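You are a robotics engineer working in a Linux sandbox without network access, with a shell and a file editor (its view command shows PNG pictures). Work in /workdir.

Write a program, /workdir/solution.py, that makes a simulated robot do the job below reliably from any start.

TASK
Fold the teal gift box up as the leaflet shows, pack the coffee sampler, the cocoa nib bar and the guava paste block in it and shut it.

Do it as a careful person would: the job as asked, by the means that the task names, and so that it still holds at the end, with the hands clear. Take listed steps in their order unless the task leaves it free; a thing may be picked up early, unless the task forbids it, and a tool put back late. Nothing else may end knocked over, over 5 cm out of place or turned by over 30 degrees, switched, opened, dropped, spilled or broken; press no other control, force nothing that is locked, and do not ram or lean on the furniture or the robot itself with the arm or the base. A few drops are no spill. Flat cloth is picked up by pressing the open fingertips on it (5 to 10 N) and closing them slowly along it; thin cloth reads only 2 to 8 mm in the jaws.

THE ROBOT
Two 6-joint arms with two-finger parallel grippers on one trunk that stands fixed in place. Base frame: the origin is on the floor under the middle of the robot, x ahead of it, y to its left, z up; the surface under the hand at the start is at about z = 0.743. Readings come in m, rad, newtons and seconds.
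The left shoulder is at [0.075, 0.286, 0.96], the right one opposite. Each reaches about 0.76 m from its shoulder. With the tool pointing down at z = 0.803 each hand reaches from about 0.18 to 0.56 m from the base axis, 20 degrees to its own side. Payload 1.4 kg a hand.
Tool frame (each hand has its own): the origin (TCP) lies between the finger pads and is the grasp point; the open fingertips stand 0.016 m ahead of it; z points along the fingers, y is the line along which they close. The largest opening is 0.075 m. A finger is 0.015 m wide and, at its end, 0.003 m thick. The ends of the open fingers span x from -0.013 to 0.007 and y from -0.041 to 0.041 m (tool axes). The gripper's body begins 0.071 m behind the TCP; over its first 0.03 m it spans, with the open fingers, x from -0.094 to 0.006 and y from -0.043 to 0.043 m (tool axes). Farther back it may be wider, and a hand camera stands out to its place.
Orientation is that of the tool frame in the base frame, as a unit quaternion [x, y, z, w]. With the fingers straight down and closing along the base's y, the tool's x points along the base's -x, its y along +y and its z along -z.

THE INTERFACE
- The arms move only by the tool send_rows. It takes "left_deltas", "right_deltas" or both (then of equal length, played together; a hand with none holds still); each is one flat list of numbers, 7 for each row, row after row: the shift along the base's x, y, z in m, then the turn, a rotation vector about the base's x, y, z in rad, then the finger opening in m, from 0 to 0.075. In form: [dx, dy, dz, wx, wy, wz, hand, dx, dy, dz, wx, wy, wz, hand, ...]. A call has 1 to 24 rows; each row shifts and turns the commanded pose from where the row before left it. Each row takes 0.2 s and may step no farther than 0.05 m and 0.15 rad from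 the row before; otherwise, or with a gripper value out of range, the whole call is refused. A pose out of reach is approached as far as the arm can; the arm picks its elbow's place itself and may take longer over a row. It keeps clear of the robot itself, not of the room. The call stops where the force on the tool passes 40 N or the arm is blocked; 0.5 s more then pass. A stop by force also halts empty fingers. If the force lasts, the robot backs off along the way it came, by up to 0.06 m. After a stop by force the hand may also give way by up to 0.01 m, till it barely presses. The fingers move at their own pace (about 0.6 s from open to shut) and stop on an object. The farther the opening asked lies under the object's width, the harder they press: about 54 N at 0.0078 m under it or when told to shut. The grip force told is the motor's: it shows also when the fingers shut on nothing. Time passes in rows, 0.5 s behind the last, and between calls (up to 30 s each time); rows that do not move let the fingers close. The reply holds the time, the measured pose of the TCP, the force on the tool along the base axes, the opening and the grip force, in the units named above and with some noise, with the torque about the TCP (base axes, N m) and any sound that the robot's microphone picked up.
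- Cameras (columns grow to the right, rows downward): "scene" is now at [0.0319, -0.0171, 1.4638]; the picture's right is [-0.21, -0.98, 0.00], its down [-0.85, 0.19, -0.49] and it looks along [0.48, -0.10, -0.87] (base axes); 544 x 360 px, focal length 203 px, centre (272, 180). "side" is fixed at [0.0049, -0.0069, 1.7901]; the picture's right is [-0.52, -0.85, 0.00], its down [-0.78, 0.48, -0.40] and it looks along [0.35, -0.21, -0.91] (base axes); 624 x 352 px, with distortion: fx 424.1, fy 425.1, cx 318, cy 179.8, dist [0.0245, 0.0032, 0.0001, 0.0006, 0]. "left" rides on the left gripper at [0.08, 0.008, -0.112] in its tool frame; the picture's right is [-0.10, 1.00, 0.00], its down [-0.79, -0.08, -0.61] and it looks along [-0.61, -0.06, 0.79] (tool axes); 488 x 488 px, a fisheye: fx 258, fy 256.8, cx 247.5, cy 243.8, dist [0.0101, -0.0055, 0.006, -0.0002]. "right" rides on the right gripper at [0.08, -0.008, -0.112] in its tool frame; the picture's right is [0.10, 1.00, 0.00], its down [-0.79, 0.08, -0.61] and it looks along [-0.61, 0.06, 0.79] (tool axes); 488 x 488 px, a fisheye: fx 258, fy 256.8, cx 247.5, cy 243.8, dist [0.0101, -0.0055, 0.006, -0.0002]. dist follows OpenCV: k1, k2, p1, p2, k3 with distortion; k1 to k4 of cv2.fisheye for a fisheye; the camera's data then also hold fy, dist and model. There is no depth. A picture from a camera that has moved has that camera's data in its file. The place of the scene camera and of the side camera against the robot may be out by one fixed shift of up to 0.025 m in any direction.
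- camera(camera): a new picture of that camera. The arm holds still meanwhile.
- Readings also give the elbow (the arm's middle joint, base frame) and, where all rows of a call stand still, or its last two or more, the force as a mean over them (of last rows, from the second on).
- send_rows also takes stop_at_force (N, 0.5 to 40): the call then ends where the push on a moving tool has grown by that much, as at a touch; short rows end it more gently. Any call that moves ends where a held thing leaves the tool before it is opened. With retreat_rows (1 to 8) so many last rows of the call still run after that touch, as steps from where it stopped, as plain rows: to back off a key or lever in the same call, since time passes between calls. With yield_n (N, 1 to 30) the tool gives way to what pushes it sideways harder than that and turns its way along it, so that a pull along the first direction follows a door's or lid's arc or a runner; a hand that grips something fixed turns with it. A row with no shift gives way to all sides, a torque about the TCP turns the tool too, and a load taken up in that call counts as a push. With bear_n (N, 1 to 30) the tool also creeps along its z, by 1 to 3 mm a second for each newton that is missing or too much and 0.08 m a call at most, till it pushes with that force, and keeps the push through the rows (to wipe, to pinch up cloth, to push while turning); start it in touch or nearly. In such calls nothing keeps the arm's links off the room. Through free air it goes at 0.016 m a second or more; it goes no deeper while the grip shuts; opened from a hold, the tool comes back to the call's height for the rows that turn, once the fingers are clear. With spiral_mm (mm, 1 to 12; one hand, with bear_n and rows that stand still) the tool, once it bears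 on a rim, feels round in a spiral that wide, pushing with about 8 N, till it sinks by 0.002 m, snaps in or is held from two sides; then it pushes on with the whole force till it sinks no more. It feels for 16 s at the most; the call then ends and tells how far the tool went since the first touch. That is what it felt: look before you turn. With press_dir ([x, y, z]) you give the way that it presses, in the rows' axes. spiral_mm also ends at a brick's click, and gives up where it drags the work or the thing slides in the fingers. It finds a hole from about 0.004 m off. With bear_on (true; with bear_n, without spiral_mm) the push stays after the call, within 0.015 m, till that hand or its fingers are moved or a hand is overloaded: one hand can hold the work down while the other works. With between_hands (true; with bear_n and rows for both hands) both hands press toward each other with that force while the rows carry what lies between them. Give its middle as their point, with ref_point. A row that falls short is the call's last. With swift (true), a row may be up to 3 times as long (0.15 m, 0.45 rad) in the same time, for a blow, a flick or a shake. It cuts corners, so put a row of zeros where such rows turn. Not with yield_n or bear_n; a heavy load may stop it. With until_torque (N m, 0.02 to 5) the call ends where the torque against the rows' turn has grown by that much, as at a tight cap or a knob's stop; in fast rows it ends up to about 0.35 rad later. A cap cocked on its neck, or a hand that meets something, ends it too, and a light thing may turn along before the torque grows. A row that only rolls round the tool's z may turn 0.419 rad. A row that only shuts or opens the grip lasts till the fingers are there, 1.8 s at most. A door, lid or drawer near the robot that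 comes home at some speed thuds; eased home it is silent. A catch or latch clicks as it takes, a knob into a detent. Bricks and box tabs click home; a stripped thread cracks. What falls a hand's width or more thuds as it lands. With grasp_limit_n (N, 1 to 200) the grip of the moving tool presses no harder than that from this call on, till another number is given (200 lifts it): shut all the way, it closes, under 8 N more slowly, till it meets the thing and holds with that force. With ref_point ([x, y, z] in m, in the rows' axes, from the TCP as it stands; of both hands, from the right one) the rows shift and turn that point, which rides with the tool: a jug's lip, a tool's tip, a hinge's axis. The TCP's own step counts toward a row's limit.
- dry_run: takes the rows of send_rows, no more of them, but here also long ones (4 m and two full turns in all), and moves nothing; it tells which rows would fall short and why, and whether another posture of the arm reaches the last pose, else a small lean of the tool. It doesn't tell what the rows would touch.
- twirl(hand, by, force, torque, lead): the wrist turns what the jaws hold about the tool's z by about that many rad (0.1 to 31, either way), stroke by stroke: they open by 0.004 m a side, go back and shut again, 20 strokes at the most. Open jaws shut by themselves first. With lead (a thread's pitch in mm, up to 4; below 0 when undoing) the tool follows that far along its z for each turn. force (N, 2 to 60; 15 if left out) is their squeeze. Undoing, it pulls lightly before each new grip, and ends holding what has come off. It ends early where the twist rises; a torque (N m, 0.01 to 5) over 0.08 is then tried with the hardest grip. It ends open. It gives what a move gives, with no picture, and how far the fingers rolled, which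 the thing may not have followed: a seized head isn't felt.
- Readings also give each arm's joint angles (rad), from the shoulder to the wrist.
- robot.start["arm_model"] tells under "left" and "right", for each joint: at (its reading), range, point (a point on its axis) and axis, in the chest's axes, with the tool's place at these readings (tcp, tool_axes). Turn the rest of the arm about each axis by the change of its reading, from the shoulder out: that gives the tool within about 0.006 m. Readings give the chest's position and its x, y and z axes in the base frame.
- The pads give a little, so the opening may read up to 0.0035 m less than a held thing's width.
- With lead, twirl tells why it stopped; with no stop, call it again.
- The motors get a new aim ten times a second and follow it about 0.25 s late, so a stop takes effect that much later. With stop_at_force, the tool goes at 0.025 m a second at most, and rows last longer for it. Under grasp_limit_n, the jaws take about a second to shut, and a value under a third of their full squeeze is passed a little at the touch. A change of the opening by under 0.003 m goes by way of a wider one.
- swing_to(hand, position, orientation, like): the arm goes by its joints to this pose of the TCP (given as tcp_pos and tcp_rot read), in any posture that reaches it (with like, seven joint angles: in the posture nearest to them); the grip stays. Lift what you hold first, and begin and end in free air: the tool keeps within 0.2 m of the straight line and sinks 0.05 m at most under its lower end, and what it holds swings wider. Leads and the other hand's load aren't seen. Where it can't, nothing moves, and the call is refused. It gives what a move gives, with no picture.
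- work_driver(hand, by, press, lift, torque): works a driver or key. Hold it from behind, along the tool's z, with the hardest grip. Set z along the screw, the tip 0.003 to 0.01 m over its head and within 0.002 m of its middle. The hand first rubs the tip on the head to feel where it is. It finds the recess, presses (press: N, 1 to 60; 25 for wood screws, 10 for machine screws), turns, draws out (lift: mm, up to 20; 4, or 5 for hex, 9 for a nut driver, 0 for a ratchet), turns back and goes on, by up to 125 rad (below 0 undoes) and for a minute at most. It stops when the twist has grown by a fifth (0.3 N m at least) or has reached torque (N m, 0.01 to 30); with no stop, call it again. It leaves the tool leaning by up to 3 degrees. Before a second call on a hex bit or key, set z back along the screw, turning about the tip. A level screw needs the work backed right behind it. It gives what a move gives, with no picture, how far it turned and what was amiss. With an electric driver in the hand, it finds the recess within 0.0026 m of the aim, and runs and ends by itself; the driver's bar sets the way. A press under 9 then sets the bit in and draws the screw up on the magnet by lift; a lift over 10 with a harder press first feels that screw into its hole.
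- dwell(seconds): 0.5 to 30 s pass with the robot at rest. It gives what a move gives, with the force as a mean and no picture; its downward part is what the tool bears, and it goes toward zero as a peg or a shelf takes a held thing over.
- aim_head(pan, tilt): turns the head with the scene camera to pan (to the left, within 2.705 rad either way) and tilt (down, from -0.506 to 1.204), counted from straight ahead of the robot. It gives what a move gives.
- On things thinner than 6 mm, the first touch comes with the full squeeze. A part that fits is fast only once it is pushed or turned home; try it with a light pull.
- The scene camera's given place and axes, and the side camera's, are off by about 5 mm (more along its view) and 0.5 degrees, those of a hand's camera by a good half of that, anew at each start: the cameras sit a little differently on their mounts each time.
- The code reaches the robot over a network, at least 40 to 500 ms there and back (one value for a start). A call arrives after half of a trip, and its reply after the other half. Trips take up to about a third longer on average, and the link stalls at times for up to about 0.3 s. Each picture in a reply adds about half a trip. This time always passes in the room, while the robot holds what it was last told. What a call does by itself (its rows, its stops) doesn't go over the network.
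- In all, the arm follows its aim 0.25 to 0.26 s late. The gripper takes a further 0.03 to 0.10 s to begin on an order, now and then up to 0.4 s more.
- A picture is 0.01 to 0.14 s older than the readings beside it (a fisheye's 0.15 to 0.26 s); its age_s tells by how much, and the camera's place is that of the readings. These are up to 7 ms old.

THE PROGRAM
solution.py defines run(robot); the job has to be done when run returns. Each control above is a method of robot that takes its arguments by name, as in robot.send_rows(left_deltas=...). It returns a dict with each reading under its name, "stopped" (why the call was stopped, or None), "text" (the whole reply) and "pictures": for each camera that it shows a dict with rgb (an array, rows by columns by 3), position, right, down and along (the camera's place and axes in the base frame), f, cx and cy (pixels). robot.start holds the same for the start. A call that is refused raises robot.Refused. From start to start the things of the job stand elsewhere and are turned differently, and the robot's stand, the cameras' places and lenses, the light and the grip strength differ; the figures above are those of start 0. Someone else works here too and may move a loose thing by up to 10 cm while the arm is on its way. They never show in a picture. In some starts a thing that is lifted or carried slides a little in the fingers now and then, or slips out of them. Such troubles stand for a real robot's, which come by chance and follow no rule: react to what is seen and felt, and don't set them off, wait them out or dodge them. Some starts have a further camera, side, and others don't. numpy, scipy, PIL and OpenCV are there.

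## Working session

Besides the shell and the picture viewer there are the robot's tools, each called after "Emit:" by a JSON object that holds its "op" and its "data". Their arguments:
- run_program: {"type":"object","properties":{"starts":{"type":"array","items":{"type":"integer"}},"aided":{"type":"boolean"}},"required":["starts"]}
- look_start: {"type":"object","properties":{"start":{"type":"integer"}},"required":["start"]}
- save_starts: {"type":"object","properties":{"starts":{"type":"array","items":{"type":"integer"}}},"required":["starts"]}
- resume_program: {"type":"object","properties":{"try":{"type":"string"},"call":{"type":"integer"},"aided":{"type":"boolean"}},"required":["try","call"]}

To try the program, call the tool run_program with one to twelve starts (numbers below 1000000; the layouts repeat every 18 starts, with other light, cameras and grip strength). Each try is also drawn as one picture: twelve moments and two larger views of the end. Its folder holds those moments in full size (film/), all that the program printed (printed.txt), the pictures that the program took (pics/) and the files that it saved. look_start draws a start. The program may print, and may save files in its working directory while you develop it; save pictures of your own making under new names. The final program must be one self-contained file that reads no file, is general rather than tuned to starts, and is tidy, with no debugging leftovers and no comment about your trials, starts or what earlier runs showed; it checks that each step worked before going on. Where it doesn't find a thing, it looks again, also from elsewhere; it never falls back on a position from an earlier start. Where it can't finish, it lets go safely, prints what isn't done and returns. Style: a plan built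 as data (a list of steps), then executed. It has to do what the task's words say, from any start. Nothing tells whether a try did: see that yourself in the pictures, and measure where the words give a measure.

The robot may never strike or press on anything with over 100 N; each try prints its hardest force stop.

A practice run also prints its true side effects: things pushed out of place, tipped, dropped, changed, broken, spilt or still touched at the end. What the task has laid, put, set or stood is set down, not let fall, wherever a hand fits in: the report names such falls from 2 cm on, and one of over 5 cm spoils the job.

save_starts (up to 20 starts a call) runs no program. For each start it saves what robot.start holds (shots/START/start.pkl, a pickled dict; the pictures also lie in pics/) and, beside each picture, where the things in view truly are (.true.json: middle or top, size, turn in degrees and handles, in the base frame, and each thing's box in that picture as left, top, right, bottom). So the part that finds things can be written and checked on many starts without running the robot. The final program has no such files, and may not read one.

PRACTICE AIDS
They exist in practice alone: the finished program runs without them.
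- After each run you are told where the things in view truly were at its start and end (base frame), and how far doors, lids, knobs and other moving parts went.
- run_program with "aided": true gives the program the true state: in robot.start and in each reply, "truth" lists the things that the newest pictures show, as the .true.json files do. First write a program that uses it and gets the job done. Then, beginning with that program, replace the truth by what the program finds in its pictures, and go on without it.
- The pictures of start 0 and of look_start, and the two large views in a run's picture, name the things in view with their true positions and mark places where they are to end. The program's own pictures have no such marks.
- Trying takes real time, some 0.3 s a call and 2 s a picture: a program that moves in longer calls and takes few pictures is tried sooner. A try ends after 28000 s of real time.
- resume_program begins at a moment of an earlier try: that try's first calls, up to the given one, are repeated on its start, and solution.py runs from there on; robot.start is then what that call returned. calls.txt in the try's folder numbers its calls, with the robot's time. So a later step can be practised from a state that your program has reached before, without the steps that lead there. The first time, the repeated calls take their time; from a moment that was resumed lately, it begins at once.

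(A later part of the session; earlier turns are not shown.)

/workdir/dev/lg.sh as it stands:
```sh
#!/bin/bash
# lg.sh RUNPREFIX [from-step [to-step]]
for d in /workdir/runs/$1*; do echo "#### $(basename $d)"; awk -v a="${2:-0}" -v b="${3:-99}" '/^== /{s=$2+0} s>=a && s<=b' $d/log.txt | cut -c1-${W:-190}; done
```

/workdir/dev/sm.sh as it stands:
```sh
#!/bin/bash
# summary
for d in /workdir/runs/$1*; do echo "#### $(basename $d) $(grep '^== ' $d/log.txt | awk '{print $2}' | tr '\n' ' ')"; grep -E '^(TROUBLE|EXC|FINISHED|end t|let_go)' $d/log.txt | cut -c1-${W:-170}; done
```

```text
truly, at the end (base frame, m): teal gift box middle [0.398, -0.017, 0.744], turned -79.0 degrees; coffee sampler middle [0.417, 0.374, 0.753], turned 89.0 degrees; teal gift box inside top [0.402, -0.017, 0.746], turned -79.0 degrees; cocoa nib bar middle [0.624, 0.332, 0.751], turned 88.0 degrees; guava paste block middle [0.452, -0.38, 0.751], turned -91.0 degrees; teal gift box right inner wall middle [0.435, -0.207, 0.771], turned to 40.8 degrees (shut 90.0, open 0.0); teal gift box left inner wall middle [0.359, 0.18, 0.752], turned to 14.0 degrees (shut 90.0, open 0.0); teal gift box left lid wing middle [0.463, 0.109, 0.867], turned to 1.1 degrees (shut 90.0, open 0.0); teal gift box left wall top middle [0.366, 0.146, 0.745], turned to 0.1 degrees (shut 90.0, open 0.0); teal gift box right wall top middle [0.43, -0.181, 0.748], turned to 0.4 degrees (shut 90.0, open 0.0); teal gift box right front ear middle [0.378, -0.122, 0.78], turned to 82.6 degrees (shut 90.0, open 0.0); teal gift box right lid wing middle [0.506, -0.109, 0.867], turned to 0.0 degrees (shut 90.0, open 0.0); teal gift box right outer wall middle [0.423, -0.146, 0.746], turned to 3.0 degrees (shut 90.0, open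 0.0); teal gift box left outer wall middle [0.372, 0.111, 0.745], turned to 0.0 degrees (shut 90.0, open 0.0); teal gift box left back ear middle [0.419, 0.088, 0.781], turned to 80.7 degrees (shut 90.0, open 0.0); teal gift box left front ear middle [0.333, 0.083, 0.779], turned to 54.8 degrees (shut 90.0, open 0.0)
truly, parts that move: teal gift box right front ear turns from 90 (shut) to 0 (open) degrees: -0 at the start, -17.9 to 159 on the way, 82.6 at the end; teal gift box front wall turns from 90 (shut) to 0 (open) degrees: 0 at the start, 0 to 144.3 on the way, 80.2 at the end; teal gift box right outer wall turns from 90 (shut) to 0 (open) degrees: 0 at the start, -0.5 to 5.3 on the way, 3 at the end; teal gift box right wall top turns from 90 (shut) to 0 (open) degrees: 0 at the start, -1 to 4 on the way, 0.4 at the end; teal gift box right inner wall turns from 90 (shut) to 0 (open) degrees: 0 at the start, -0.2 to 53.3 on the way, 40.8 at the end; teal gift box left front ear turns from 90 (shut) to 0 (open) degrees: -0 at the start, -17.9 to 151.1 on the way, 54.8 at the end; teal gift box right back ear turns from 90 (shut) to 0 (open) degrees: 0 at the start, -4.8 to 141.3 on the way, 64.6 at the end; teal gift box back wall turns from 90 (shut) to 0 (open) degrees: -0 at the start, -0 to 92 on the way, 77.8 at the end

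start 29: the program ran to its end; ended at 237 s after 183 calls; force stops 0; side effects: none; picture: runs/061_start29/film.png
truly, at the start (base frame, m): teal gift box middle [0.263, -0.136, 0.744], turned -122.0 degrees; coffee sampler middle [0.22, 0.16, 0.753], turned -90.0 degrees; teal gift box inside top [0.267, -0.138, 0.746], turned -122.0 degrees; cocoa nib bar middle [0.485, 0.256, 0.751], turned -20.0 degrees; guava paste block middle [0.38, -0.412, 0.751], turned 143.0 degrees; teal gift box left front ear middle [0.249, 0.016, 0.744], turned to -0.0 degrees (shut 90.0, open 0.0); teal gift box back wall middle [0.344, -0.186, 0.744], turned to -0.0 degrees (shut 90.0, open 0.0); teal gift box right back ear middle [0.278, -0.289, 0.744], turned to 0.0 degrees (shut 90.0, open 0.0); teal gift box left wall top middle [0.351, 0.006, 0.744], turned to 0.0 degrees (shut 90.0, open 0.0); teal gift box left inner wall middle [0.369, 0.036, 0.744], turned to 0.0 degrees (shut 90.0, open 0.0); teal gift box left outer wall middle [0.332, -0.025, 0.744], turned to 0.0 degrees (shut 90.0, open 0.0); teal gift box right lid wing middle [0.365, -0.329, 0.744], turned to 0.0 degrees (shut 90.0, open 0.0); teal gift box lid middle [0.422, -0.234, 0.744], turned to -0.0 degrees (shut 90.0, open 0.0); teal gift box right outer wall middle [0.195, -0.248, 0.744], turned to 0.0 degrees (shut 90.0, open 0.0); teal gift box right wall top middle [0.176, -0.279, 0.744], turned to 0.0 degrees (shut 90.0, open 0.0); teal gift box front wall middle [0.184, -0.087, 0.744], turned to 0.0 degrees (shut 90.0, open 0.0)
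truly, at the end (base frame, m): teal gift box middle [0.299, -0.004, 0.745], turned -95.0 degrees; coffee sampler middle [0.391, 0.376, 0.753], turned -90.0 degrees; teal gift box inside top [0.303, -0.004, 0.746], turned -95.0 degrees; cocoa nib bar middle [0.513, 0.377, 0.751], turned -90.0 degrees; guava paste block middle [0.386, -0.445, 0.751], turned 90.0 degrees; teal gift box right inner wall middle [0.282, -0.205, 0.745], turned to 0.0 degrees (shut 90.0, open 0.0); teal gift box left inner wall middle [0.317, 0.198, 0.745], turned to 0.1 degrees (shut 90.0, open 0.0); teal gift box right wall top middle [0.285, -0.17, 0.745], turned to 0.0 degrees (shut 90.0, open 0.0); teal gift box left wall top middle [0.314, 0.162, 0.745], turned to 0.3 degrees (shut 90.0, open 0.0); teal gift box right outer wall middle [0.288, -0.134, 0.745], turned to 0.0 degrees (shut 90.0, open 0.0); teal gift box left outer wall middle [0.31, 0.127, 0.745], turned to -0.0 degrees (shut 90.0, open 0.0); teal gift box right back ear middle [0.381, -0.134, 0.745], turned to 0.1 degrees (shut 90.0, open 0.0); teal gift box left front ear middle [0.217, 0.126, 0.745], turned to 0.0 degrees (shut 90.0, open 0.0); teal gift box left back ear middle [0.402, 0.11, 0.745], turned to 0.0 degrees (shut 90.0, open 0.0); teal gift box right front ear middle [0.196, -0.118, 0.745], turned to 0.0 degrees (shut 90.0, open 0.0); teal gift box right lid wing middle [0.476, -0.131, 0.745], turned to 0.0 degrees (shut 90.0, open 0.0)
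truly, parts that move: teal gift box left front ear turns from 90 (shut) to 0 (open) degrees: -0 at the start, -0 to -0 on the way, 0 at the end; teal gift box back wall turns from 90 (shut) to 0 (open) degrees: -0 at the start, -0 to -0 on the way, -0 at the end; teal gift box right back ear turns from 90 (shut) to 0 (open) degrees: 0 at the start, 0 to 0.1 on the way, 0.1 at the end; teal gift box left wall top turns from 90 (shut) to 0 (open) degrees: 0 at the start, 0 to 0.3 on the way, 0.3 at the end; teal gift box left inner wall turns from 90 (shut) to 0 (open) degrees: 0 at the start, 0 to 0.1 on the way, 0.1 at the end; teal gift box left outer wall turns from 90 (shut) to 0 (open) degrees: 0 at the start, 0 to 0 on the way, -0 at the end; teal gift box right lid wing turns from 90 (shut) to 0 (open) degrees: 0 at the start, 0 to 0 on the way, 0 at the end; teal gift box lid turns from 90 (shut) to 0 (open) degrees: -0 at the start, -0 to -0 on the way, 0 at the end

start 32: the program ran to its end; ended at 1337 s after 725 calls; force stops 1, the hardest at 40 N; side effects: none; picture: runs/061_start32/film.png
truly, at the start (base frame, m): teal gift box middle [0.488, 0.061, 0.744], turned 73.0 degrees; coffee sampler middle [0.232, 0.424, 0.753], turned 39.0 degrees; teal gift box inside top [0.484, 0.063, 0.746], turned 73.0 degrees; cocoa nib bar middle [0.242, 0.301, 0.751], turned 61.0 degrees; guava paste block middle [0.39, -0.302, 0.751], turned -29.0 degrees; teal gift box right lid wing middle [0.341, 0.222, 0.744], turned to 0.0 degrees (shut 90.0, open 0.0); teal gift box right back ear middle [0.434, 0.205, 0.744], turned to 0.0 degrees (shut 90.0, open 0.0); teal gift box lid middle [0.309, 0.115, 0.744], turned to -0.0 degrees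 (shut 90.0, open 0.0); teal gift box tuck flap middle [0.224, 0.141, 0.744], turned to -0.0 degrees (shut 90.0, open 0.0); teal gift box back wall middle [0.398, 0.089, 0.744], turned to -0.0 degrees (shut 90.0, open 0.0); teal gift box right outer wall middle [0.526, 0.187, 0.744], turned to 0.0 degrees (shut 90.0, open 0.0); teal gift box right wall top middle [0.536, 0.221, 0.744], turned to 0.0 degrees (shut 90.0, open 0.0); teal gift box right inner wall middle [0.546, 0.255, 0.744], turned to 0.0 degrees (shut 90.0, open 0.0); teal gift box left inner wall middle [0.43, -0.132, 0.744], turned to 0.0 degrees (shut 90.0, open 0.0); teal gift box left lid wing middle [0.277, 0.009, 0.744], turned to 0.0 degrees (shut 90.0, open 0.0); teal gift box left back ear middle [0.364, -0.029, 0.744], turned to 0.0 degrees (shut 90.0, open 0.0)
truly, at the end (base frame, m): teal gift box middle [0.411, -0.005, 0.744], turned -81.0 degrees; coffee sampler middle [0.232, 0.424, 0.753], turned 39.0 degrees; teal gift box inside top [0.415, -0.004, 0.746], turned -81.0 degrees; cocoa nib bar middle [0.355, 0.442, 0.751], turned 90.0 degrees; guava paste block middle [0.409, -0.381, 0.751], turned -90.0 degrees; teal gift box left inner wall middle [0.38, 0.193, 0.756], turned to 19.4 degrees (shut 90.0, open 0.0); teal gift box right inner wall middle [0.439, -0.19, 0.782], turned to 16.6 degrees (shut 90.0, open 0.0); teal gift box left wall top middle [0.385, 0.16, 0.745], turned to 0.3 degrees (shut 90.0, open 0.0); teal gift box left lid wing middle [0.481, 0.118, 0.867], turned to -1.1 degrees (shut 90.0, open 0.0); teal gift box right wall top middle [0.436, -0.169, 0.754], turned to 30.0 degrees (shut 90.0, open 0.0); teal gift box left outer wall middle [0.391, 0.124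, 0.745], turned to 0.1 degrees (shut 90.0, open 0.0); teal gift box left front ear middle [0.354, 0.093, 0.779], turned to 67.8 degrees (shut 90.0, open 0.0); teal gift box left back ear middle [0.436, 0.1, 0.781], turned to 79.9 degrees (shut 90.0, open 0.0); teal gift box right lid wing middle [0.515, -0.102, 0.867], turned to 0.6 degrees (shut 90.0, open 0.0); teal gift box right front ear middle [0.387, -0.11, 0.779], turned to 79.8 degrees (shut 90.0, open 0.0); teal gift box right outer wall middle [0.431, -0.134, 0.748], turned to 6.7 degrees (shut 90.0, open 0.0)
truly, parts that move: teal gift box right lid wing turns from 90 (shut) to 0 (open) degrees: 0 at the start, -11.8 to 2.9 on the way, 0.6 at the end; teal gift box right back ear turns from 90 (shut) to 0 (open) degrees: 0 at the start, -6.5 to 145.9 on the way, 81.7 at the end; teal gift box lid turns from 90 (shut) to 0 (open) degrees: -0 at the start, -1.8 to 2.1 on the way, -0.8 at the end; teal gift box tuck flap turns from 90 (shut) to 0 (open) degrees: -0 at the start, -0.8 to -0 on the way, -0.7 at the end; teal gift box back wall turns from 90 (shut) to 0 (open) degrees: -0 at the start, -0 to 86.7 on the way, 86.6 at the end; teal gift box right outer wall turns from 90 (shut) to 0 (open) degrees: 0 at the start, -2.1 to 7.6 on the way, 6.7 at the end; teal gift box right wall top turns from 90 (shut) to 0 (open) degrees: 0 at the start, -0.6 to 30.3 on the way, 30 at the end; teal gift box right inner wall turns from 90 (shut) to 0 (open) degrees: 0 at the start, -0.5 to 37.2 on the way, 16.6 at the end

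start 34: the program ran to its end; ended at 1079 s after 544 calls; force stops 1, the hardest at 40 N; side effects: none; picture: runs/061_start34/film.png
truly, at the start (base frame, m): teal gift box middle [0.42, -0.015, 0.744], turned -81.0 degrees; coffee sampler middle [0.477, 0.285, 0.753], turned -10.0 degrees; teal gift box inside top [0.424, -0.015, 0.746], turned -81.0 degrees; cocoa nib bar middle [0.613, 0.272, 0.751], turned -118.0 degrees; guava paste block middle [0.608, -0.264, 0.751], turned -167.0 degrees; teal gift box left front ear middle [0.309, 0.091, 0.744], turned to -0.0 degrees (shut 90.0, open 0.0); teal gift box left wall top middle [0.394, 0.15, 0.744], turned to 0.0 degrees (shut 90.0, open 0.0); teal gift box left outer wall middle [0.4, 0.114, 0.744], turned to 0.0 degrees (shut 90.0, open 0.0); teal gift box left inner wall middle [0.388, 0.184, 0.744], turned to 0.0 degrees (shut 90.0, open 0.0); teal gift box right front ear middle [0.348, -0.151, 0.744], turned to -0.0 degrees (shut 90.0, open 0.0); teal gift box front wall middle [0.328, -0.03, 0.744], turned to 0.0 degrees (shut 90.0, open 0.0); teal gift box left back ear middle [0.493, 0.12, 0.744], turned to 0.0 degrees (shut 90.0, open 0.0); teal gift box right outer wall middle [0.441, -0.144, 0.744], turned to 0.0 degrees (shut 90.0, open 0.0); teal gift box right wall top middle [0.447, -0.18, 0.744], turned to 0.0 degrees (shut 90.0, open 0.0); teal gift box right inner wall middle [0.452, -0.215, 0.744], turned to 0.0 degrees (shut 90.0, open 0.0); teal gift box back wall middle [0.513, 0.0, 0.744], turned to -0.0 degrees (shut 90.0, open 0.0)
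truly, at the end (base frame, m): teal gift box middle [0.395, -0.001, 0.744], turned -88.0 degrees; coffee sampler middle [0.413, 0.381, 0.753], turned -90.0 degrees; teal gift box inside top [0.399, -0.001, 0.746], turned -88.0 degrees; cocoa nib bar middle [0.613, 0.272, 0.751], turned -118.0 degrees; guava paste block middle [0.608, -0.264, 0.751], turned -167.0 degrees; teal gift box right inner wall middle [0.402, -0.185, 0.785], turned to 17.0 degrees (shut 90.0, open 0.0); teal gift box left inner wall middle [0.387, 0.199, 0.754], turned to 16.4 degrees (shut 90.0, open 0.0); teal gift box right wall top middle [0.402, -0.166, 0.755], turned to 35.4 degrees (shut 90.0, open 0.0); teal gift box right lid wing middle [0.485, -0.109, 0.868], turned to 0.1 degrees (shut 90.0, open 0.0); teal gift box left wall top middle [0.388, 0.166, 0.745], turned to 0.4 degrees (shut 90.0, open 0.0); teal gift box left lid wing middle [0.476, 0.113, 0.868], turned to 0.6 degrees (shut 90.0, open 0.0); teal gift box left front ear middle [0.343, 0.11, 0.779], turned to 47.4 degrees (shut 90.0, open 0.0); teal gift box right outer wall middle [0.4, -0.132, 0.749], turned to 7.0 degrees (shut 90.0, open 0.0); teal gift box right front ear middle [0.359, -0.099, 0.78], turned to 86.5 degrees (shut 90.0, open 0.0); teal gift box left outer wall middle [0.39, 0.13, 0.745], turned to 0.0 degrees (shut 90.0, open 0.0); teal gift box right back ear middle [0.44, -0.1, 0.78], turned to 78.2 degrees (shut 90.0, open 0.0)
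truly, parts that move: teal gift box left front ear turns from 90 (shut) to 0 (open) degrees: -0 at the start, -26.6 to 143 on the way, 47.4 at the end; teal gift box left wall top turns from 90 (shut) to 0 (open) degrees: 0 at the start, -0.6 to 6.2 on the way, 0.4 at the end; teal gift box left outer wall turns from 90 (shut) to 0 (open) degrees: 0 at the start, -0.1 to 1.9 on the way, 0 at the end; teal gift box left inner wall turns from 90 (shut) to 0 (open) degrees: 0 at the start, -0.1 to 38.8 on the way, 16.4 at the end; teal gift box right front ear turns from 90 (shut) to 0 (open) degrees: -0 at the start, -26.6 to 161.9 on the way, 86.5 at the end; teal gift box front wall turns from 90 (shut) to 0 (open) degrees: 0 at the start, 0 to 147.4 on the way, 79.5 at the end; teal gift box left back ear turns from 90 (shut) to 0 (open) degrees: 0 at the start, -4 to 146.1 on the way, 80 at the end; teal gift box right outer wall turns from 90 (shut) to 0 (open) degrees: 0 at the start, -0.3 to 8.6 on the way, 7 at the end

start 35: the program ran to its end; ended at 1217 s after 586 calls; force stops 2, the hardest at 40 N; side effects: none; picture: runs/061_start35/film.png
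truly, at the start (base frame, m): teal gift box middle [0.423, -0.043, 0.744], turned -76.0 degrees; coffee sampler middle [0.352, 0.271, 0.753], turned 16.0 degrees; teal gift box inside top [0.427, -0.042, 0.746], turned -76.0 degrees; cocoa nib bar middle [0.508, 0.315, 0.751], turned -70.0 degrees; guava paste block middle [0.431, -0.333, 0.751], turned 58.0 degrees; teal gift box left inner wall middle [0.374, 0.153, 0.744], turned to 0.0 degrees (shut 90.0, open 0.0); teal gift box front wall middle [0.332, -0.066, 0.744], turned to 0.0 degrees (shut 90.0, open 0.0); teal gift box left wall top middle [0.382, 0.119, 0.744], turned to 0.0 degrees (shut 90.0, open 0.0); teal gift box right front ear middle [0.362, -0.184, 0.744], turned to -0.0 degrees (shut 90.0, open 0.0); teal gift box left outer wall middle [0.391, 0.084, 0.744], turned to 0.0 degrees (shut 90.0, open 0.0); teal gift box left front ear middle [0.303, 0.053, 0.744], turned to -0.0 degrees (shut 90.0, open 0.0); teal gift box left back ear middle [0.483, 0.098, 0.744], turned to 0.0 degrees (shut 90.0, open 0.0); teal gift box right outer wall middle [0.454, -0.17, 0.744], turned to 0.0 degrees (shut 90.0, open 0.0); teal gift box right wall top middle [0.463, -0.205, 0.744], turned to 0.0 degrees (shut 90.0, open 0.0); teal gift box right inner wall middle [0.472, -0.239, 0.744], turned to 0.0 degrees (shut 90.0, open 0.0); teal gift box back wall middle [0.514, -0.02, 0.744], turned to -0.0 degrees (shut 90.0, open 0.0)
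truly, at the end (base frame, m): teal gift box middle [0.398, 0.003, 0.744], turned -83.0 degrees; coffee sampler middle [0.377, 0.38, 0.753], turned 90.0 degrees; teal gift box inside top [0.402, 0.003, 0.746], turned -83.0 degrees; cocoa nib bar middle [0.494, 0.38, 0.751], turned -90.0 degrees; guava paste block middle [0.41, -0.374, 0.751], turned 90.0 degrees; teal gift box left inner wall middle [0.374, 0.202, 0.755], turned to 20.3 degrees (shut 90.0, open 0.0); teal gift box right inner wall middle [0.421, -0.187, 0.775], turned to 35.1 degrees (shut 90.0, open 0.0); teal gift box left wall top middle [0.378, 0.168, 0.745], turned to -0.6 degrees (shut 90.0, open 0.0); teal gift box left lid wing middle [0.471, 0.123, 0.868], turned to -0.3 degrees (shut 90.0, open 0.0); teal gift box right wall top middle [0.418, -0.163, 0.751], turned to 7.5 degrees (shut 90.0, open 0.0); teal gift box right lid wing middle [0.497, -0.097, 0.868], turned to 0.2 degrees (shut 90.0, open 0.0); teal gift box left front ear middle [0.339, 0.107, 0.779], turned to 54.3 degrees (shut 90.0, open 0.0); teal gift box left outer wall middle [0.382, 0.133, 0.745], turned to 0.1 degrees (shut 90.0, open 0.0); teal gift box right front ear middle [0.369, -0.098, 0.78], turned to 85.9 degrees (shut 90.0, open 0.0); teal gift box right outer wall middle [0.414, -0.127, 0.747], turned to 5.0 degrees (shut 90.0, open 0.0); teal gift box left back ear middle [0.427, 0.106, 0.78], turned to 80.6 degrees (shut 90.0, open 0.0)
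truly, parts that move: teal gift box left inner wall turns from 90 (shut) to 0 (open) degrees: 0 at the start, 0 to 51.8 on the way, 20.3 at the end; teal gift box front wall turns from 90 (shut) to 0 (open) degrees: 0 at the start, 0 to 145.1 on the way, 79 at the end; teal gift box left wall top turns from 90 (shut) to 0 (open) degrees: 0 at the start, -1.1 to 4.2 on the way, -0.6 at the end; teal gift box right front ear turns from 90 (shut) to 0 (open) degrees: -0 at the start, -19.9 to 162.8 on the way, 85.9 at the end; teal gift box left outer wall turns from 90 (shut) to 0 (open) degrees: 0 at the start, -0.1 to 0.6 on the way, 0.1 at the end; teal gift box left front ear turns from 90 (shut) to 0 (open) degrees: -0 at the start, -19.9 to 146.4 on the way, 54.3 at the end; teal gift box left back ear turns from 90 (shut) to 0 (open) degrees: 0 at the start, -3.5 to 144.8 on the way, 80.6 at the end; teal gift box right outer wall turns from 90 (shut) to 0 (open) degrees: 0 at the start, -1.2 to 7.6 on the way, 5 at the end
```

```bash
cd /workdir/dev; W=150 ./sm.sh 061; cut -c1-210 /tmp/b1.out
```

```text
#### 061_start18 0a 1a 2a 4a 4b 5a 6a 6b 7a 7b 8a 8b 8c 8d 9a 9b 9c 9d 9e 9f 9g 9h 9i 9j 9k 9l 
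TROUBLE Trouble('the left hand fell short') ['start_front:1159', 'pinch:1119', 'go:737']
TROUBLE Trouble('the left hand fell short') ['start_front:1159', 'pinch:1116', 'go:737']
TROUBLE Trouble('the left hand fell short') ['start_front:1159', 'pinch:1119', 'go:737']
TROUBLE Trouble('the left hand fell short') ['start_front:1159', 'pinch:1119', 'go:737']
TROUBLE Trouble('the left hand fell short') ['start_front:1159', 'pinch:1116', 'go:737']
TROUBLE Trouble('the left hand fell short') ['start_front:1159', 'pinch:1119', 'go:737']
TROUBLE Trouble('the left hand fell short') ['start_front:1159', 'pinch:1119', 'go:737']
TROUBLE Trouble('the left hand fell short') ['start_front:1159', 'pinch:1119', 'go:737']
TROUBLE Trouble('the left hand fell short') ['start_front:1159', 'pinch:1116', 'go:737']
TROUBLE Trouble('the left hand fell short') ['start_front:1159', 'pinch:1119', 'go:737']
TROUBLE Trouble('the left hand fell short') ['start_front:1159', 'pinch:1119', 'go:737']
TROUBLE Trouble('the left hand fell short') ['start_front:1159', 'pinch:1119', 'go:737']
EXC Trouble('it did not work in 12 tries') ['perform:1625']
end t= 881.9
#### 061_start19 0a 1a 3a 4a 5a 6a 6b 7a 7b 8a 8b 8c 8d 9a 9b 9c 10a 11a 11b 11c 
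TROUBLE Trouble('the left hand cannot reach') ['carry_by_front:1073', 'take_front_wall:1059', 'swing:271']
TROUBLE Trouble('the left hand cannot reach') ['carry_by_front:1073', 'take_front_wall:1059', 'swing:271']
TROUBLE Trouble('the left hand cannot reach') ['carry_by_front:1073', 'take_front_wall:1059', 'swing:271']
TROUBLE Trouble('the left hand cannot reach') ['back_wall:1208', 'go:737']
TROUBLE Trouble('the left hand cannot reach') ['carry_by_front:1073', 'take_front_wall:1059', 'swing:271']
TROUBLE Trouble('the left hand cannot reach') ['carry_by_front:1073', 'take_front_wall:1059', 'swing:271']
TROUBLE Trouble('the left hand cannot reach') ['carry_by_front:1073', 'take_front_wall:1059', 'swing:271']
TROUBLE Trouble('the left hand cannot reach') ['back_wall:1208', 'go:737']
EXC Trouble('it did not work in 3 tries') ['perform:1625']
end t= 802.5
#### 061_start22 0a 1a 1b 4a 5a 6a 6b 7a 8a 8b 9a 9b 9c 9d 9e 9f 9g 9h 9i 9j 9k 9l 
TROUBLE Trouble('stopped in row 11 (left hand): the held thing left the tool; the commanded pose is now the  ['set_aside:969', 'put_down:949', 'swing:
TROUBLE Trouble('the left hand fell short') ['start_front:1159', 'pinch:1119', 'go:737']
TROUBLE Trouble('the left hand fell short') ['start_front:1159', 'pinch:1119', 'go:737']
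TROUBLE Trouble('the left hand fell short') ['start_front:1159', 'pinch:1116', 'go:737']
TROUBLE Trouble('the left hand fell short') ['start_front:1159', 'pinch:1119', 'go:737']
TROUBLE Trouble('the left hand fell short') ['start_front:1159', 'pinch:1116', 'go:737']
TROUBLE Trouble('the left hand fell short') ['start_front:1159', 'pinch:1119', 'go:737']
TROUBLE Trouble('the left hand fell short') ['start_front:1159', 'pinch:1116', 'go:737']
TROUBLE Trouble('the left hand fell short') ['start_front:1159', 'pinch:1119', 'go:737']
TROUBLE Trouble('the left hand fell short') ['start_front:1159', 'pinch:1116', 'go:737']
TROUBLE Trouble('the left hand fell short') ['start_front:1159', 'pinch:1119', 'go:737']
TROUBLE Trouble('the left hand fell short') ['start_front:1159', 'pinch:1117', 'go:737']
TROUBLE Trouble('the left hand fell short') ['start_front:1159', 'pinch:1119', 'go:737']
EXC Trouble('it did not work in 12 tries') ['perform:1625']
end t= 809.2
#### 061_start24 0a 0b 0c 
EXC Trouble('it did not work in 3 tries') ['perform:1625']
end t= 198.4
#### 061_start25 0a 1a 2a 4a 4b 5a 5b 5c 
TROUBLE Trouble('the left hand cannot reach') ['take_measure:1551', 'calibrate:810']
TROUBLE Trouble('the left hand cannot reach') ['take_measure:1551', 'calibrate:810']
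TROUBLE Trouble('the left hand cannot reach') ['take_measure:1551', 'calibrate:810']
EXC Trouble('it did not work in 3 tries') ['perform:1625']
end t= 207.8
#### 061_start27 0a 1a 3a 5a 6a 7a 7b 8a 8b 9a 9b 9c 10a 11a 12a 13a 14a 15a 16a 16b 16c 
TROUBLE Trouble('the right side flap did not roll over') ['side_wall:1372']
TROUBLE Trouble('the right side flap did not roll over') ['side_wall:1372']
TROUBLE Trouble('the right side flap did not roll over') ['side_wall:1372']
EXC Trouble('it did not work in 3 tries') ['perform:1625']
end t= 962.5
#### 061_start29 0a 1a 1b 2a 3a 4a 4b 5a 5b 5c 
TROUBLE Trouble('the hand missed the coffee sampler') ['set_aside:967']
TROUBLE Trouble('the right hand cannot reach') ['take_measure:1551', 'calibrate:810']
TROUBLE Trouble('the right hand cannot reach') ['take_measure:1551', 'calibrate:810']
TROUBLE Trouble('the right hand cannot reach') ['take_measure:1551', 'calibrate:810']
EXC Trouble('it did not work in 3 tries') ['perform:1625']
end t= 236.6
#### 061_start32 0a 2a 3a 4a 4b 4c 4d 4e 4f 4g 4h 4i 4j 4k 5a 6a 6b 7a 8a 8b 8c 9a 9b 9c 10a 11a 11b 12a 13a 13b 14a 15a 16a 16b 16c 
TROUBLE Trouble('the left hand fell short') ['back_wall:1217', 'go:737']
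TROUBLE Trouble('stopped in row 6 (right hand): the force on the tool passed its limit at 40 N (the readings ['back_ear:1276', 'fold_ear:1253', 'go:73
TROUBLE Trouble('the right side flap did not roll over') ['side_wall:1372']
TROUBLE Trouble('the right side flap did not roll over') ['side_wall:1372']
TROUBLE Trouble('the hand missed the front wall') ['carry_by_front:1073']
TROUBLE Trouble('the right side flap did not roll over') ['side_wall:1372']
EXC Trouble('it did not work in 3 tries') ['perform:1625']
end t= 1336.8
#### 061_start34 0a 1a 4a 5a 6a 7a 8a 8b 9a 9b 9c 9d 10a 11a 11b 12a 13a 14a 15a 16a 16b 16c 
TROUBLE Trouble('stopped in row 10 (left hand): the force on the tool passed its limit at 40 N (the readings ['back_wall:1210', 'pinch:1131', 'take:12
TROUBLE Trouble('the right side flap did not roll over') ['side_wall:1372']
TROUBLE Trouble('the right side flap did not roll over') ['side_wall:1372']
TROUBLE Trouble('the right side flap did not roll over') ['side_wall:1372']
EXC Trouble('it did not work in 3 tries') ['perform:1625']
end t= 1078.4
#### 061_start35 0a 1a 2a 3a 4a 5a 6a 6b 7a 8a 8b 9a 9b 9c 9d 10a 11a 11b 12a 13a 14a 15a 16a 16b 16c 
TROUBLE Trouble('stopped in row 9 (left hand): the force on the tool passed its limit at 40 N (the readings  ['start_front:1159', 'pinch:1125', 'go:73
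TROUBLE Trouble('stopped in row 8 (left hand): the force on the tool passed its limit at 40 N (the readings  ['back_wall:1210', 'pinch:1131', 'take:12
TROUBLE Trouble('the right side flap did not roll over') ['side_wall:1372']
TROUBLE Trouble('the right side flap did not roll over') ['side_wall:1372']
TROUBLE Trouble('the right side flap did not roll over') ['side_wall:1372']
EXC Trouble('it did not work in 3 tries') ['perform:1625']
end t= 1216.5
0 False [3] front=87 back=78 LI=25 RI=25 -> front=87 back=78 lid=-0 LW=-3 RW=-3  Trouble('the right side flap did not roll over') ['side_wall:1 Trouble('the right side flap did not roll over') ['side_wall:1 Tro
1 False [3] front=79 back=70 LI=15 RI=14 -> front=79 back=70 lid=-1 LW=3 RW=5  Trouble('the right side flap did not roll over') ['side_wall:1 Trouble('the right side flap did not roll over') ['side_wall:1 Trou
2 False [3] front=79 back=84 LI=18 RI=27 -> front=79 back=85 lid=-0 LW=-1 RW=-2  Trouble('force stop in row 3') ['side_wall:1372', 'press_home: Trouble('the right side flap did not roll over') ['side_wall:1 Tro
3 False [3] front=85 back=87 LI=23 RI=15 -> front=85 back=87 lid=-5 LW=2 RW=-4 rF+2:RLW=3 rF-2:lid=25 rF-3:lid=26 rF-2:RLW=1 rF-3:RLW=1 Trouble('the right side flap did not roll over') ['side_wall:1 Trouble('th
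4 False [3] front=85 back=72 LI=25 RI=22 -> front=85 back=72 lid=-1 LW=-5 RW=-3 rF+2:RLW=1 rF+3:RLW=1 Trouble('the right side flap did not roll over') ['side_wall:1 Trouble('the right side flap did not roll ove
5 False [3] front=84 back=82 LI=17 RI=27 -> front=84 back=82 lid=-0 LW=2 RW=-3  Trouble('the right side flap did not roll over') ['side_wall:1 Trouble('the right side flap did not roll over') ['side_wall:1 Trou
6 False [3] front=82 back=81 LI=19 RI=25 -> front=82 back=81 lid=-0 LW=-4 RW=3 lF-2:lid=1 lF-3:lid=1 Trouble('the right side flap did not roll over') ['side_wall:1 Trouble('the right side flap did not roll over
7 False [3] front=80 back=74 LI=12 RI=25 -> front=80 back=74 lid=-1 LW=3 RW=-0 rF+2:RLW=3 rF+3:RLW=1 Trouble('the right side flap did not roll over') ['side_wall:1 Trouble('the right side flap did not roll over
8 False [3] front=78 back=72 LI=18 RI=15 -> front=78 back=72 lid=-1 LW=-1 RW=-3 lF+3:LLW=2 lF-2:lid=2 lF-3:lid=2 Trouble('force stop in row 2') ['side_wall:1372', 'press_home: Trouble('the right side flap did n
9 False [3] front=84 back=67 LI=14 RI=27 -> front=84 back=67 lid=-1 LW=3 RW=-4 rF-2:lid=13 rF-3:TF=11 rF-3:lid=1 Trouble('the right side flap did not roll over') ['side_wall:1 Trouble('the right side flap did n
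10 False [3] front=85 back=68 LI=22 RI=16 -> front=85 back=68 lid=-1 LW=-5 RW=4  Trouble('the right side flap did not roll over') ['side_wall:1 Trouble('the right side flap did not roll over') ['side_wall:1 Tro
11 False [3] front=90 back=88 LI=20 RI=12 -> front=90 back=88 lid=-0 LW=-0 RW=-1  Trouble('the right side flap did not roll over') ['side_wall:1 Trouble('the right side flap did not roll over') ['side_wall:1 Tr
12 False [3] front=80 back=88 LI=23 RI=23 -> front=80 back=88 lid=-0 LW=-2 RW=-3  Trouble('the right side flap did not roll over') ['side_wall:1 Trouble('the right side flap did not roll over') ['side_wall:1 Tr
13 False [3] front=85 back=83 LI=20 RI=20 -> front=85 back=79 lid=-0 LW=5 RW=-4  Trouble('the right side flap did not roll over') ['side_wall:1 Trouble('the right side flap did not roll over') ['side_wall:1 Tro
14 False [3] front=86 back=79 LI=21 RI=24 -> front=86 back=79 lid=-0 LW=-2 RW=-0 rF+2:RLW=4 rF+3:RLW=4 rF-2:lid=1 rF-3:lid=1 Trouble('the right side flap did not roll over') ['side_wall:1 Trouble('the right sid
15 False [3] front=86 back=73 LI=17 RI=16 -> front=86 back=73 lid=-1 LW=4 RW=-4  Trouble('the right side flap did not roll over') ['side_wall:1 Trouble('the right side flap did not roll over') ['side_wall:1 Tro
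20 False [1, 2, 4] -> front=89 back=85 lid=-0 tuck=-0 LW=2 RW=3  Trouble('force stop in row 1') ['pack:990', 'pick:898', 'go:73 Trouble('force stop in row 2') ['pack:990', 'pick:898', 'go:73 Trou
21 False [1, 1, 1, 1, 1, 1, 4] -> front=89 back=89 lid=48 tuck=75 LW=94 RW=92 rF+:table=9 lF+:table=12 Trouble('force stop in row 0') ['carry_by_sides:1096', 'take_s Trouble('the right hand cannot reach') ['shu
22 False [2, 1, 1, 1, 1, 3] -> front=89 back=87 lid=0 tuck=78 LW=-6 RW=24 lF-:table=3 rF+:table=4 Trouble('the hand missed the coffee sampler') ['pack:990'] Trouble('force stop in row 3') ['carry_by_sides:1096'
23 False [1, 1, 1, 1, 1, 2, 4] -> front=89 back=89 lid=44 tuck=76 LW=91 RW=94  Trouble('the left hand cannot reach') ['carry_by_sides:1096',  Trouble('the right hand cannot reach') ['shut:1511', 'go:737'] Trou
24 False [1, 1, 1, 1, 1, 1, 4] -> front=89 back=85 lid=43 tuck=76 LW=95 RW=91 rF+:table=8 Trouble('the right hand cannot reach') ['shut:1502'] Trouble('the right hand cannot reach') ['carry_by_sides:1096', Trou
25 False [1, 1, 1, 1, 1, 1, 4] -> front=89 back=90 lid=45 tuck=73 LW=90 RW=94 lF+:table=3 Trouble('force stop in row 3') ['carry_by_sides:1096', 'take_s Trouble('the right hand cannot reach') ['shut:1511', 'go:
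26 False [1, 1, 1, 1, 1, 1, 4] -> front=89 back=87 lid=52 tuck=66 LW=95 RW=90 lF+:table=3 rF-:table=1 Trouble('force stop in row 3') ['carry_by_sides:1096', 'take_s Trouble('force stop in row 3') ['carry_by_sid
27 False [4] -> front=89 back=88 lid=-0 tuck=-0 LW=1 RW=-1  Trouble('force stop in row 2') ['pack:990', 'pick:898', 'go:73 Trouble('force stop in row 1') ['pack:990', 'pick:898', 'go:73 Trou
28 False [1, 4] -> front=89 back=84 lid=-0 tuck=-0 LW=-5 RW=-2 lF+:table=2 rF+:table=20 rF-:table=13 Trouble('the hand missed the cocoa nib bar') ['pack:990'] Trouble('the hand missed the cocoa nib bar') ['pack
29 False [1, 4] -> front=89 back=84 lid=-0 tuck=-0 LW=3 RW=2 rwrist3:lwrist3=45 rpalm:lwrist4=14 rwrist4:lwrist3=31 rwrist4:lwrist4=12 Trouble('the hand missed the cocoa nib bar') ['pack:990'] Trouble('the hand
30 False [1, 1, 1, 1, 1, 1, 4] -> front=89 back=84 lid=44 tuck=76 LW=92 RW=92 lF-:table=4 rF+:table=9 Trouble('force stop in row 0') ['carry_by_sides:1096', 'take_s Trouble('the right hand cannot reach') ['shut
31 False [1, 1, 3, 1, 1, 3] -> front=89 back=84 lid=1 tuck=78 LW=95 RW=27 lF+:table=1 rF+:table=3 rF-:table=4 Trouble('force stop in row 2') ['pack:990', 'pick:898', 'go:73 Trouble('force stop in row 2') ['pack
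32 False [1, 4] -> front=89 back=87 lid=-0 tuck=-0 LW=-2 RW=-1 rwrist4:lwrist4=65 rwrist4:lwrist3=26 rmotor:lwrist4=27 lF-:table=135 lF+:table=24 rF-:table=4 rpalm:lwrist4=8 Trouble('the hand missed the cocoa n
33 False [1, 4] -> front=89 back=84 lid=-0 tuck=-0 LW=-1 RW=-1 rwrist4:lwrist4=23 lF-:table=48 lF+:table=35 Trouble('the hand missed the cocoa nib bar') ['pack:990'] Trouble('the hand missed the cocoa nib bar')
34 False [1, 1, 1, 1, 1, 1, 4] -> front=89 back=88 lid=43 tuck=77 LW=94 RW=90 rF+:table=8 Trouble('the left hand cannot reach') ['carry_by_sides:1096',  Trouble('the right hand cannot reach') ['shut:1502'] Trou
35 False [1, 4] -> front=89 back=84 lid=-0 tuck=-0 LW=-4 RW=2 lF+:table=2 rwrist4:lwrist4=42 rcam:lcam=3 rwrist3:lwrist4=29 lstalk:rwrist3=35 lpalm:rwrist4=11 lmotor:rwrist3=46 lcam:rwrist4=42 Trouble('the hand
```

```bash
cd /workdir/dev; W=230 ./lg.sh 061_start18 9 9 | head -12; W=200 ./lg.sh 061_start19 10 10;  W=260 ./lg.sh 061_start24 0 0 | grep -E 'survey|leaflet' | sed 's/array//g' | head -6; grep -h margin ../runs/061_start2[59]/log.txt | cut -c1-150 | uniq | head -3; cat ../runs/061_start2[25]/log.txt | grep -E '^  !' | cut -c1-250 | sed -n '1,2p'
```

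```text
#### 061_start18
== 9a start the front wall call 215 t=410
  !221 t=423 left hand out of reach, approached as far as the arm can: row 5 (row 5: the arm would meet the robot's body; s
PRINT   trouble: the left hand fell short
TROUBLE Trouble('the left hand fell short') ['start_front:1159', 'pinch:1119', 'go:737']
  221 exc l[ 59 -91   1] g75 F[0 2 5] box[331   0 -92] back=24
  222 exc r[273 -25 182] g75 F[0 3 0] box[331   0 -92] 
  !227 t=428 left hand out of reach, approached as far as the arm can: row 1 (row 1: the arm would meet the robot's body; s
PRINT   trouble while letting go: the left hand fell short
 look (737, 0.96, 2950) [336.   1. -91.] err[0.4 1.  0.3] 
== 9b start the front wall call 239 t=448
  !241 t=459 left hand out of reach, approached as far as the arm can: row 14 (row 14: the arm would meet the robot's body;
#### 061_start19
== 10a fold the front wall up call 261 t=498
  267 grip l[ 51 -66  41] g3 F[-2 -4  5] box[374  -2 -89] front=70
  273 over l[ 47 -13  25] g3 F[ 0 -7 12] box[357 -12 -92] front=141 LFE=-6 LI=22 RFE=-6
 look (470, 0.87, 2436) [335.  -7. -91.] err[-3.   2.3 -0.7] front=99(84) back=10(21) lid=-5 RO=4(1)
survey [('coffe', 0.91, ([430., 479.,  50.]), 'true[434 482  10  49]'), ('cocoa', 0.92, ([658., 339.,  66.]), 'true[660 333   8  67]'), ('guava', 0.8, False, 'true[ 334 -274    8    5]')]
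survey [('coffe', 0.91, ([430., 479.,  50.]), 'true[434 482  10  49]'), ('cocoa', 0.93, ([659., 335.,  68.]), 'true[660 333   8  67]'), ('guava', 0.8, False, 'true[ 334 -274    8    5]')]
survey [('coffe', 0.94, ([433., 484.,  50.]), 'true[434 482  10  49]'), ('cocoa', 0.93, ([659., 335.,  68.]), 'true[660 333   8  67]'), ('guava', 0.8, False, 'true[ 334 -274    8    5]')]
survey [('coffe', 0.94, ([433., 484.,  50.]), 'true[434 482  10  49]'), ('cocoa', 0.93, ([659., 335.,  68.]), 'true[660 333   8  67]'), ('guava', 0.8, False, 'true[ 334 -274    8    5]')]
survey [('coffe', 0.94, ([433., 484.,  50.]), 'true[434 482  10  49]'), ('cocoa', 0.93, ([659., 331.,  68.]), 'true[660 333   8  67]'), ('guava', 0.8, False, 'true[ 334 -274    8    5]')]
leaflet 752.0 [752.0, 928.0, 752.0, 752.0, 776.0, 752.0, 884.0, 996.0, 752.0, 940.0, 996.0, 752.0, 752.0, 936.0, 752.0]
  margin left -0.04 [266. 137. 813.] [0.66 0.24 2.25 0.55 1.57 0.01] ['calibrate:810', 'take_measure:1551', 'attempt:1595']
  margin left -0.04 [266. 137. 813.] [0.66 0.23 2.25 0.55 1.57 0.01] ['calibrate:810', 'take_measure:1551', 'attempt:1595']
  margin left -0.04 [266. 138. 813.] [0.66 0.23 2.25 0.55 1.57 0.  ] ['calibrate:810', 'take_measure:1551', 'attempt:1595']
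  !37 t=63 stopped in row 11 (left hand): the held thing left the tool; the commanded pose is now the measured one
  !178 t=338 left hand out of reach, approached as far as the arm can: row 6 (row 6: the arm would meet the robot's body; s
```

```bash
cd /workdir/dev; W=150 ./lg.sh 061_start27 16 16 | head -12; sed -n 1,22p /tmp/sim0.txt | cut -c1-150; grep -n -A22 'def roll' s3.py s4.py s5.py 2>/dev/null | cut -c1-220 | head -50
```

```text
#### 061_start27
== 16a roll the right side wall over the ears call 340 t=717
  350 square l[93 21 23] g2 F[1 6 8] box[425 -12 -86] front=91 LBE=85 LFE=78 RFE=90
  350 square r[ 98 -22  21] g2 F[ 2 -6  5] box[425 -12 -86] 
  353 under r[211 -13   4] g0 F[ 3  4 -3] box[424 -12 -86] back=89
  355 roll4 r[ 76 -16  76] g44 F[0 0 1] box[424 -12 -86] RFE=83 RO=3
  357 roll7 r[ 80 -19  14] g34 F[-1  0  1] box[424 -12 -85] RI=41
  360 squeezed [99. 12. 15.] g1.9 gf54.8 F[1. 2. 0.] t=-1.0 i=40.9 heard=0
PRINT   trouble: the right side flap did not roll over
TROUBLE Trouble('the right side flap did not roll over') ['side_wall:1372']
  360 exc l[95 19 24] g2 F[-1  3  9] box[426 -11 -85] 
  361 exc r[99 12 15] g2 F[-2  1  0] box[426 -11 -85] 
== 16a roll the right side wall over the ears call 0 t=0
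  5 square l[95 23 27] g3 F[2 8 7] box[417 -15 -91] back=87 front=90
        rF-:RFE=24 rF+:RFE=24 lF+:LBE=22 lF-:LBE=32 lF+:LFE=30
  5 square r[ 95 -18  25] g3 F[ 3 -6  8] box[417 -15 -91] 
  8 under r[214  -2   9] g-3 F[ 4  5 -3] box[412 -12 -92] front=87 LBE=91
        rF-:RFE=10 rF+:RFE=12 lF+:LFE=19 lF+:LBE=49 lF-:LBE=39
  10 roll4 r[79 -9 82] g44 F[0 0 3] box[406 -11 -95] RO=5
        lF+:LFE=3 lF+:LBE=35 lF-:LBE=35 rF-:RIW=0 rF+:RIW=2
  12 roll7 r[80 -9 21] g34 F[-1  0  3] box[405 -10 -95] 
        lF+:LBE=35 lF-:LBE=35 lF+:LFE=3
  15 squeezed [93. 23. 23.] g3.0 gf0 F[ 2.  3. -2.] t=2.34894887706265 i=26.64123869261082 heard=0
        lF+:LFE=6 lF+:LBE=48 lF-:LBE=37 rF-:RBE=9 rF+:RBE=11
PRINT   trouble: the right side flap did not roll over
TROUBLE Trouble('the right side flap did not roll over') ['side_wall:1372']
  15 exc l[95 19 26] g3 F[ 0 -1  6] box[404  -8 -96] LBE=94 RBE=85
  15 exc r[93 23 23] g3 F[-3  2 -2] box[404  -8 -96] 
  27 look  box[403  -9 -95] back=78 LBE=87 LFE=85 RBE=81
        rF-:RBE=10 rF+:RBE=11 lF+:LBE=26 lF-:LBE=22 lF+:LFE=10
== 16b roll the right side wall over the ears call 27 t=58
  37 square l[95 15 22] g3 F[-5  6 15] box[397  -6 -95] front=91 LBE=91 LFE=80
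        lF+:LBE=37 rF-:RFE=28 rF+:RFE=42 lF-:LBE=33 lF+:LFE=39
  37 square r[ 93 -27  25] g3 F[  5 -10   9] box[397  -6 -95] 
s4.py:13:def roll(job, hand):
s4.py-14-    T = range(8)
s4.py-15-    def at(t, off=4, **own):
s4.py-16-        outer, bend = np.interp(t, T, [0, 25, 55, 85, 90, 90, 90, 90]), np.interp(t, T, [0, 32, 42, 52, 62, 95, 125, 150])
s4.py-17-        folds = {f'{hand} outer': outer, f'{hand} top': max(bend - 50, bend / 4), f'{hand} inner': min(50, bend * 0.75)}
s4.py-18-        how = {**ramp(t, T, nod=[12, 20, 25, 25, 25, 25, 25, 25], lean=[56, 50, 32, 15, 12, 3, 0, 0], gap=[0, 0, 0, 0, 44, 48, 44, 34],
s4.py-19-                      force=[0, 1, 1.5, 2, 2.5, 3, 3, 2], spot=[212, 212, 204, 194, 194, 200, 208, 216]), **own}
s4.py-20-        return job.behind(hand, f'{hand} inner', (how.pop('spot'), -5), folds, off=off, finger=-1, floor=8, **how)
s4.py-21-    job.go(hand, at(0, -90, spot=255), at(0, -20, spot=250))
s4.py-22-    job.go(hand, at(0, -3, spot=245), at(0, -3), step=10); rep(job, 'under', hand, -1)
s4.py-23-    for t in range(1, 8):
s4.py-24-        job.go(hand, at(t - 0.5), at(t), step=8); rep(job, f'roll{t}', hand, -1)
s4.py-25-    job.arms.wait(4); rep(job, 'waited', hand, -1); home(job, hand)
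s4.py-26-def home(job, hand):
s4.py-27-    def at(Z, gap, f=0, grip=None, Y=22, nod=42): return job.way(hand, 100 + (gap - 10) / 6, Y, Z, nod=nod, gap=gap, grip=grip, finger=1, push=(0, 0, -f))
s4.py-28-    job.go(hand, at(24, 32, Y=10, nod=35), at(24, 26), step=8); rep(job, 'deep', hand, 1)
s4.py-29-    job.go(hand, at(24, 18), *[at(24, 10, grip=0)] * 7, grasp_limit_n=9); rep(job, 'squeezed', hand, 1)
s4.py-30-    for f in (0, 8, 15, 22):
s4.py-31-        job.go(hand, at(16, 10, f, 0), at(16, 10, f, 0)); rep(job, f'palm{f}', hand, 1)
s4.py-32-        if 'click' in job.arms.reply['text']: break
s4.py-33-    job.go(hand, at(16, 10, 22, 0)); rep(job, 'more', hand, 1)
s4.py-34-    job.go(hand, *[at(18, 10, 4, 0)] * 2, grasp_limit_n=30)
s4.py-35-def let_go(job, hand):
```

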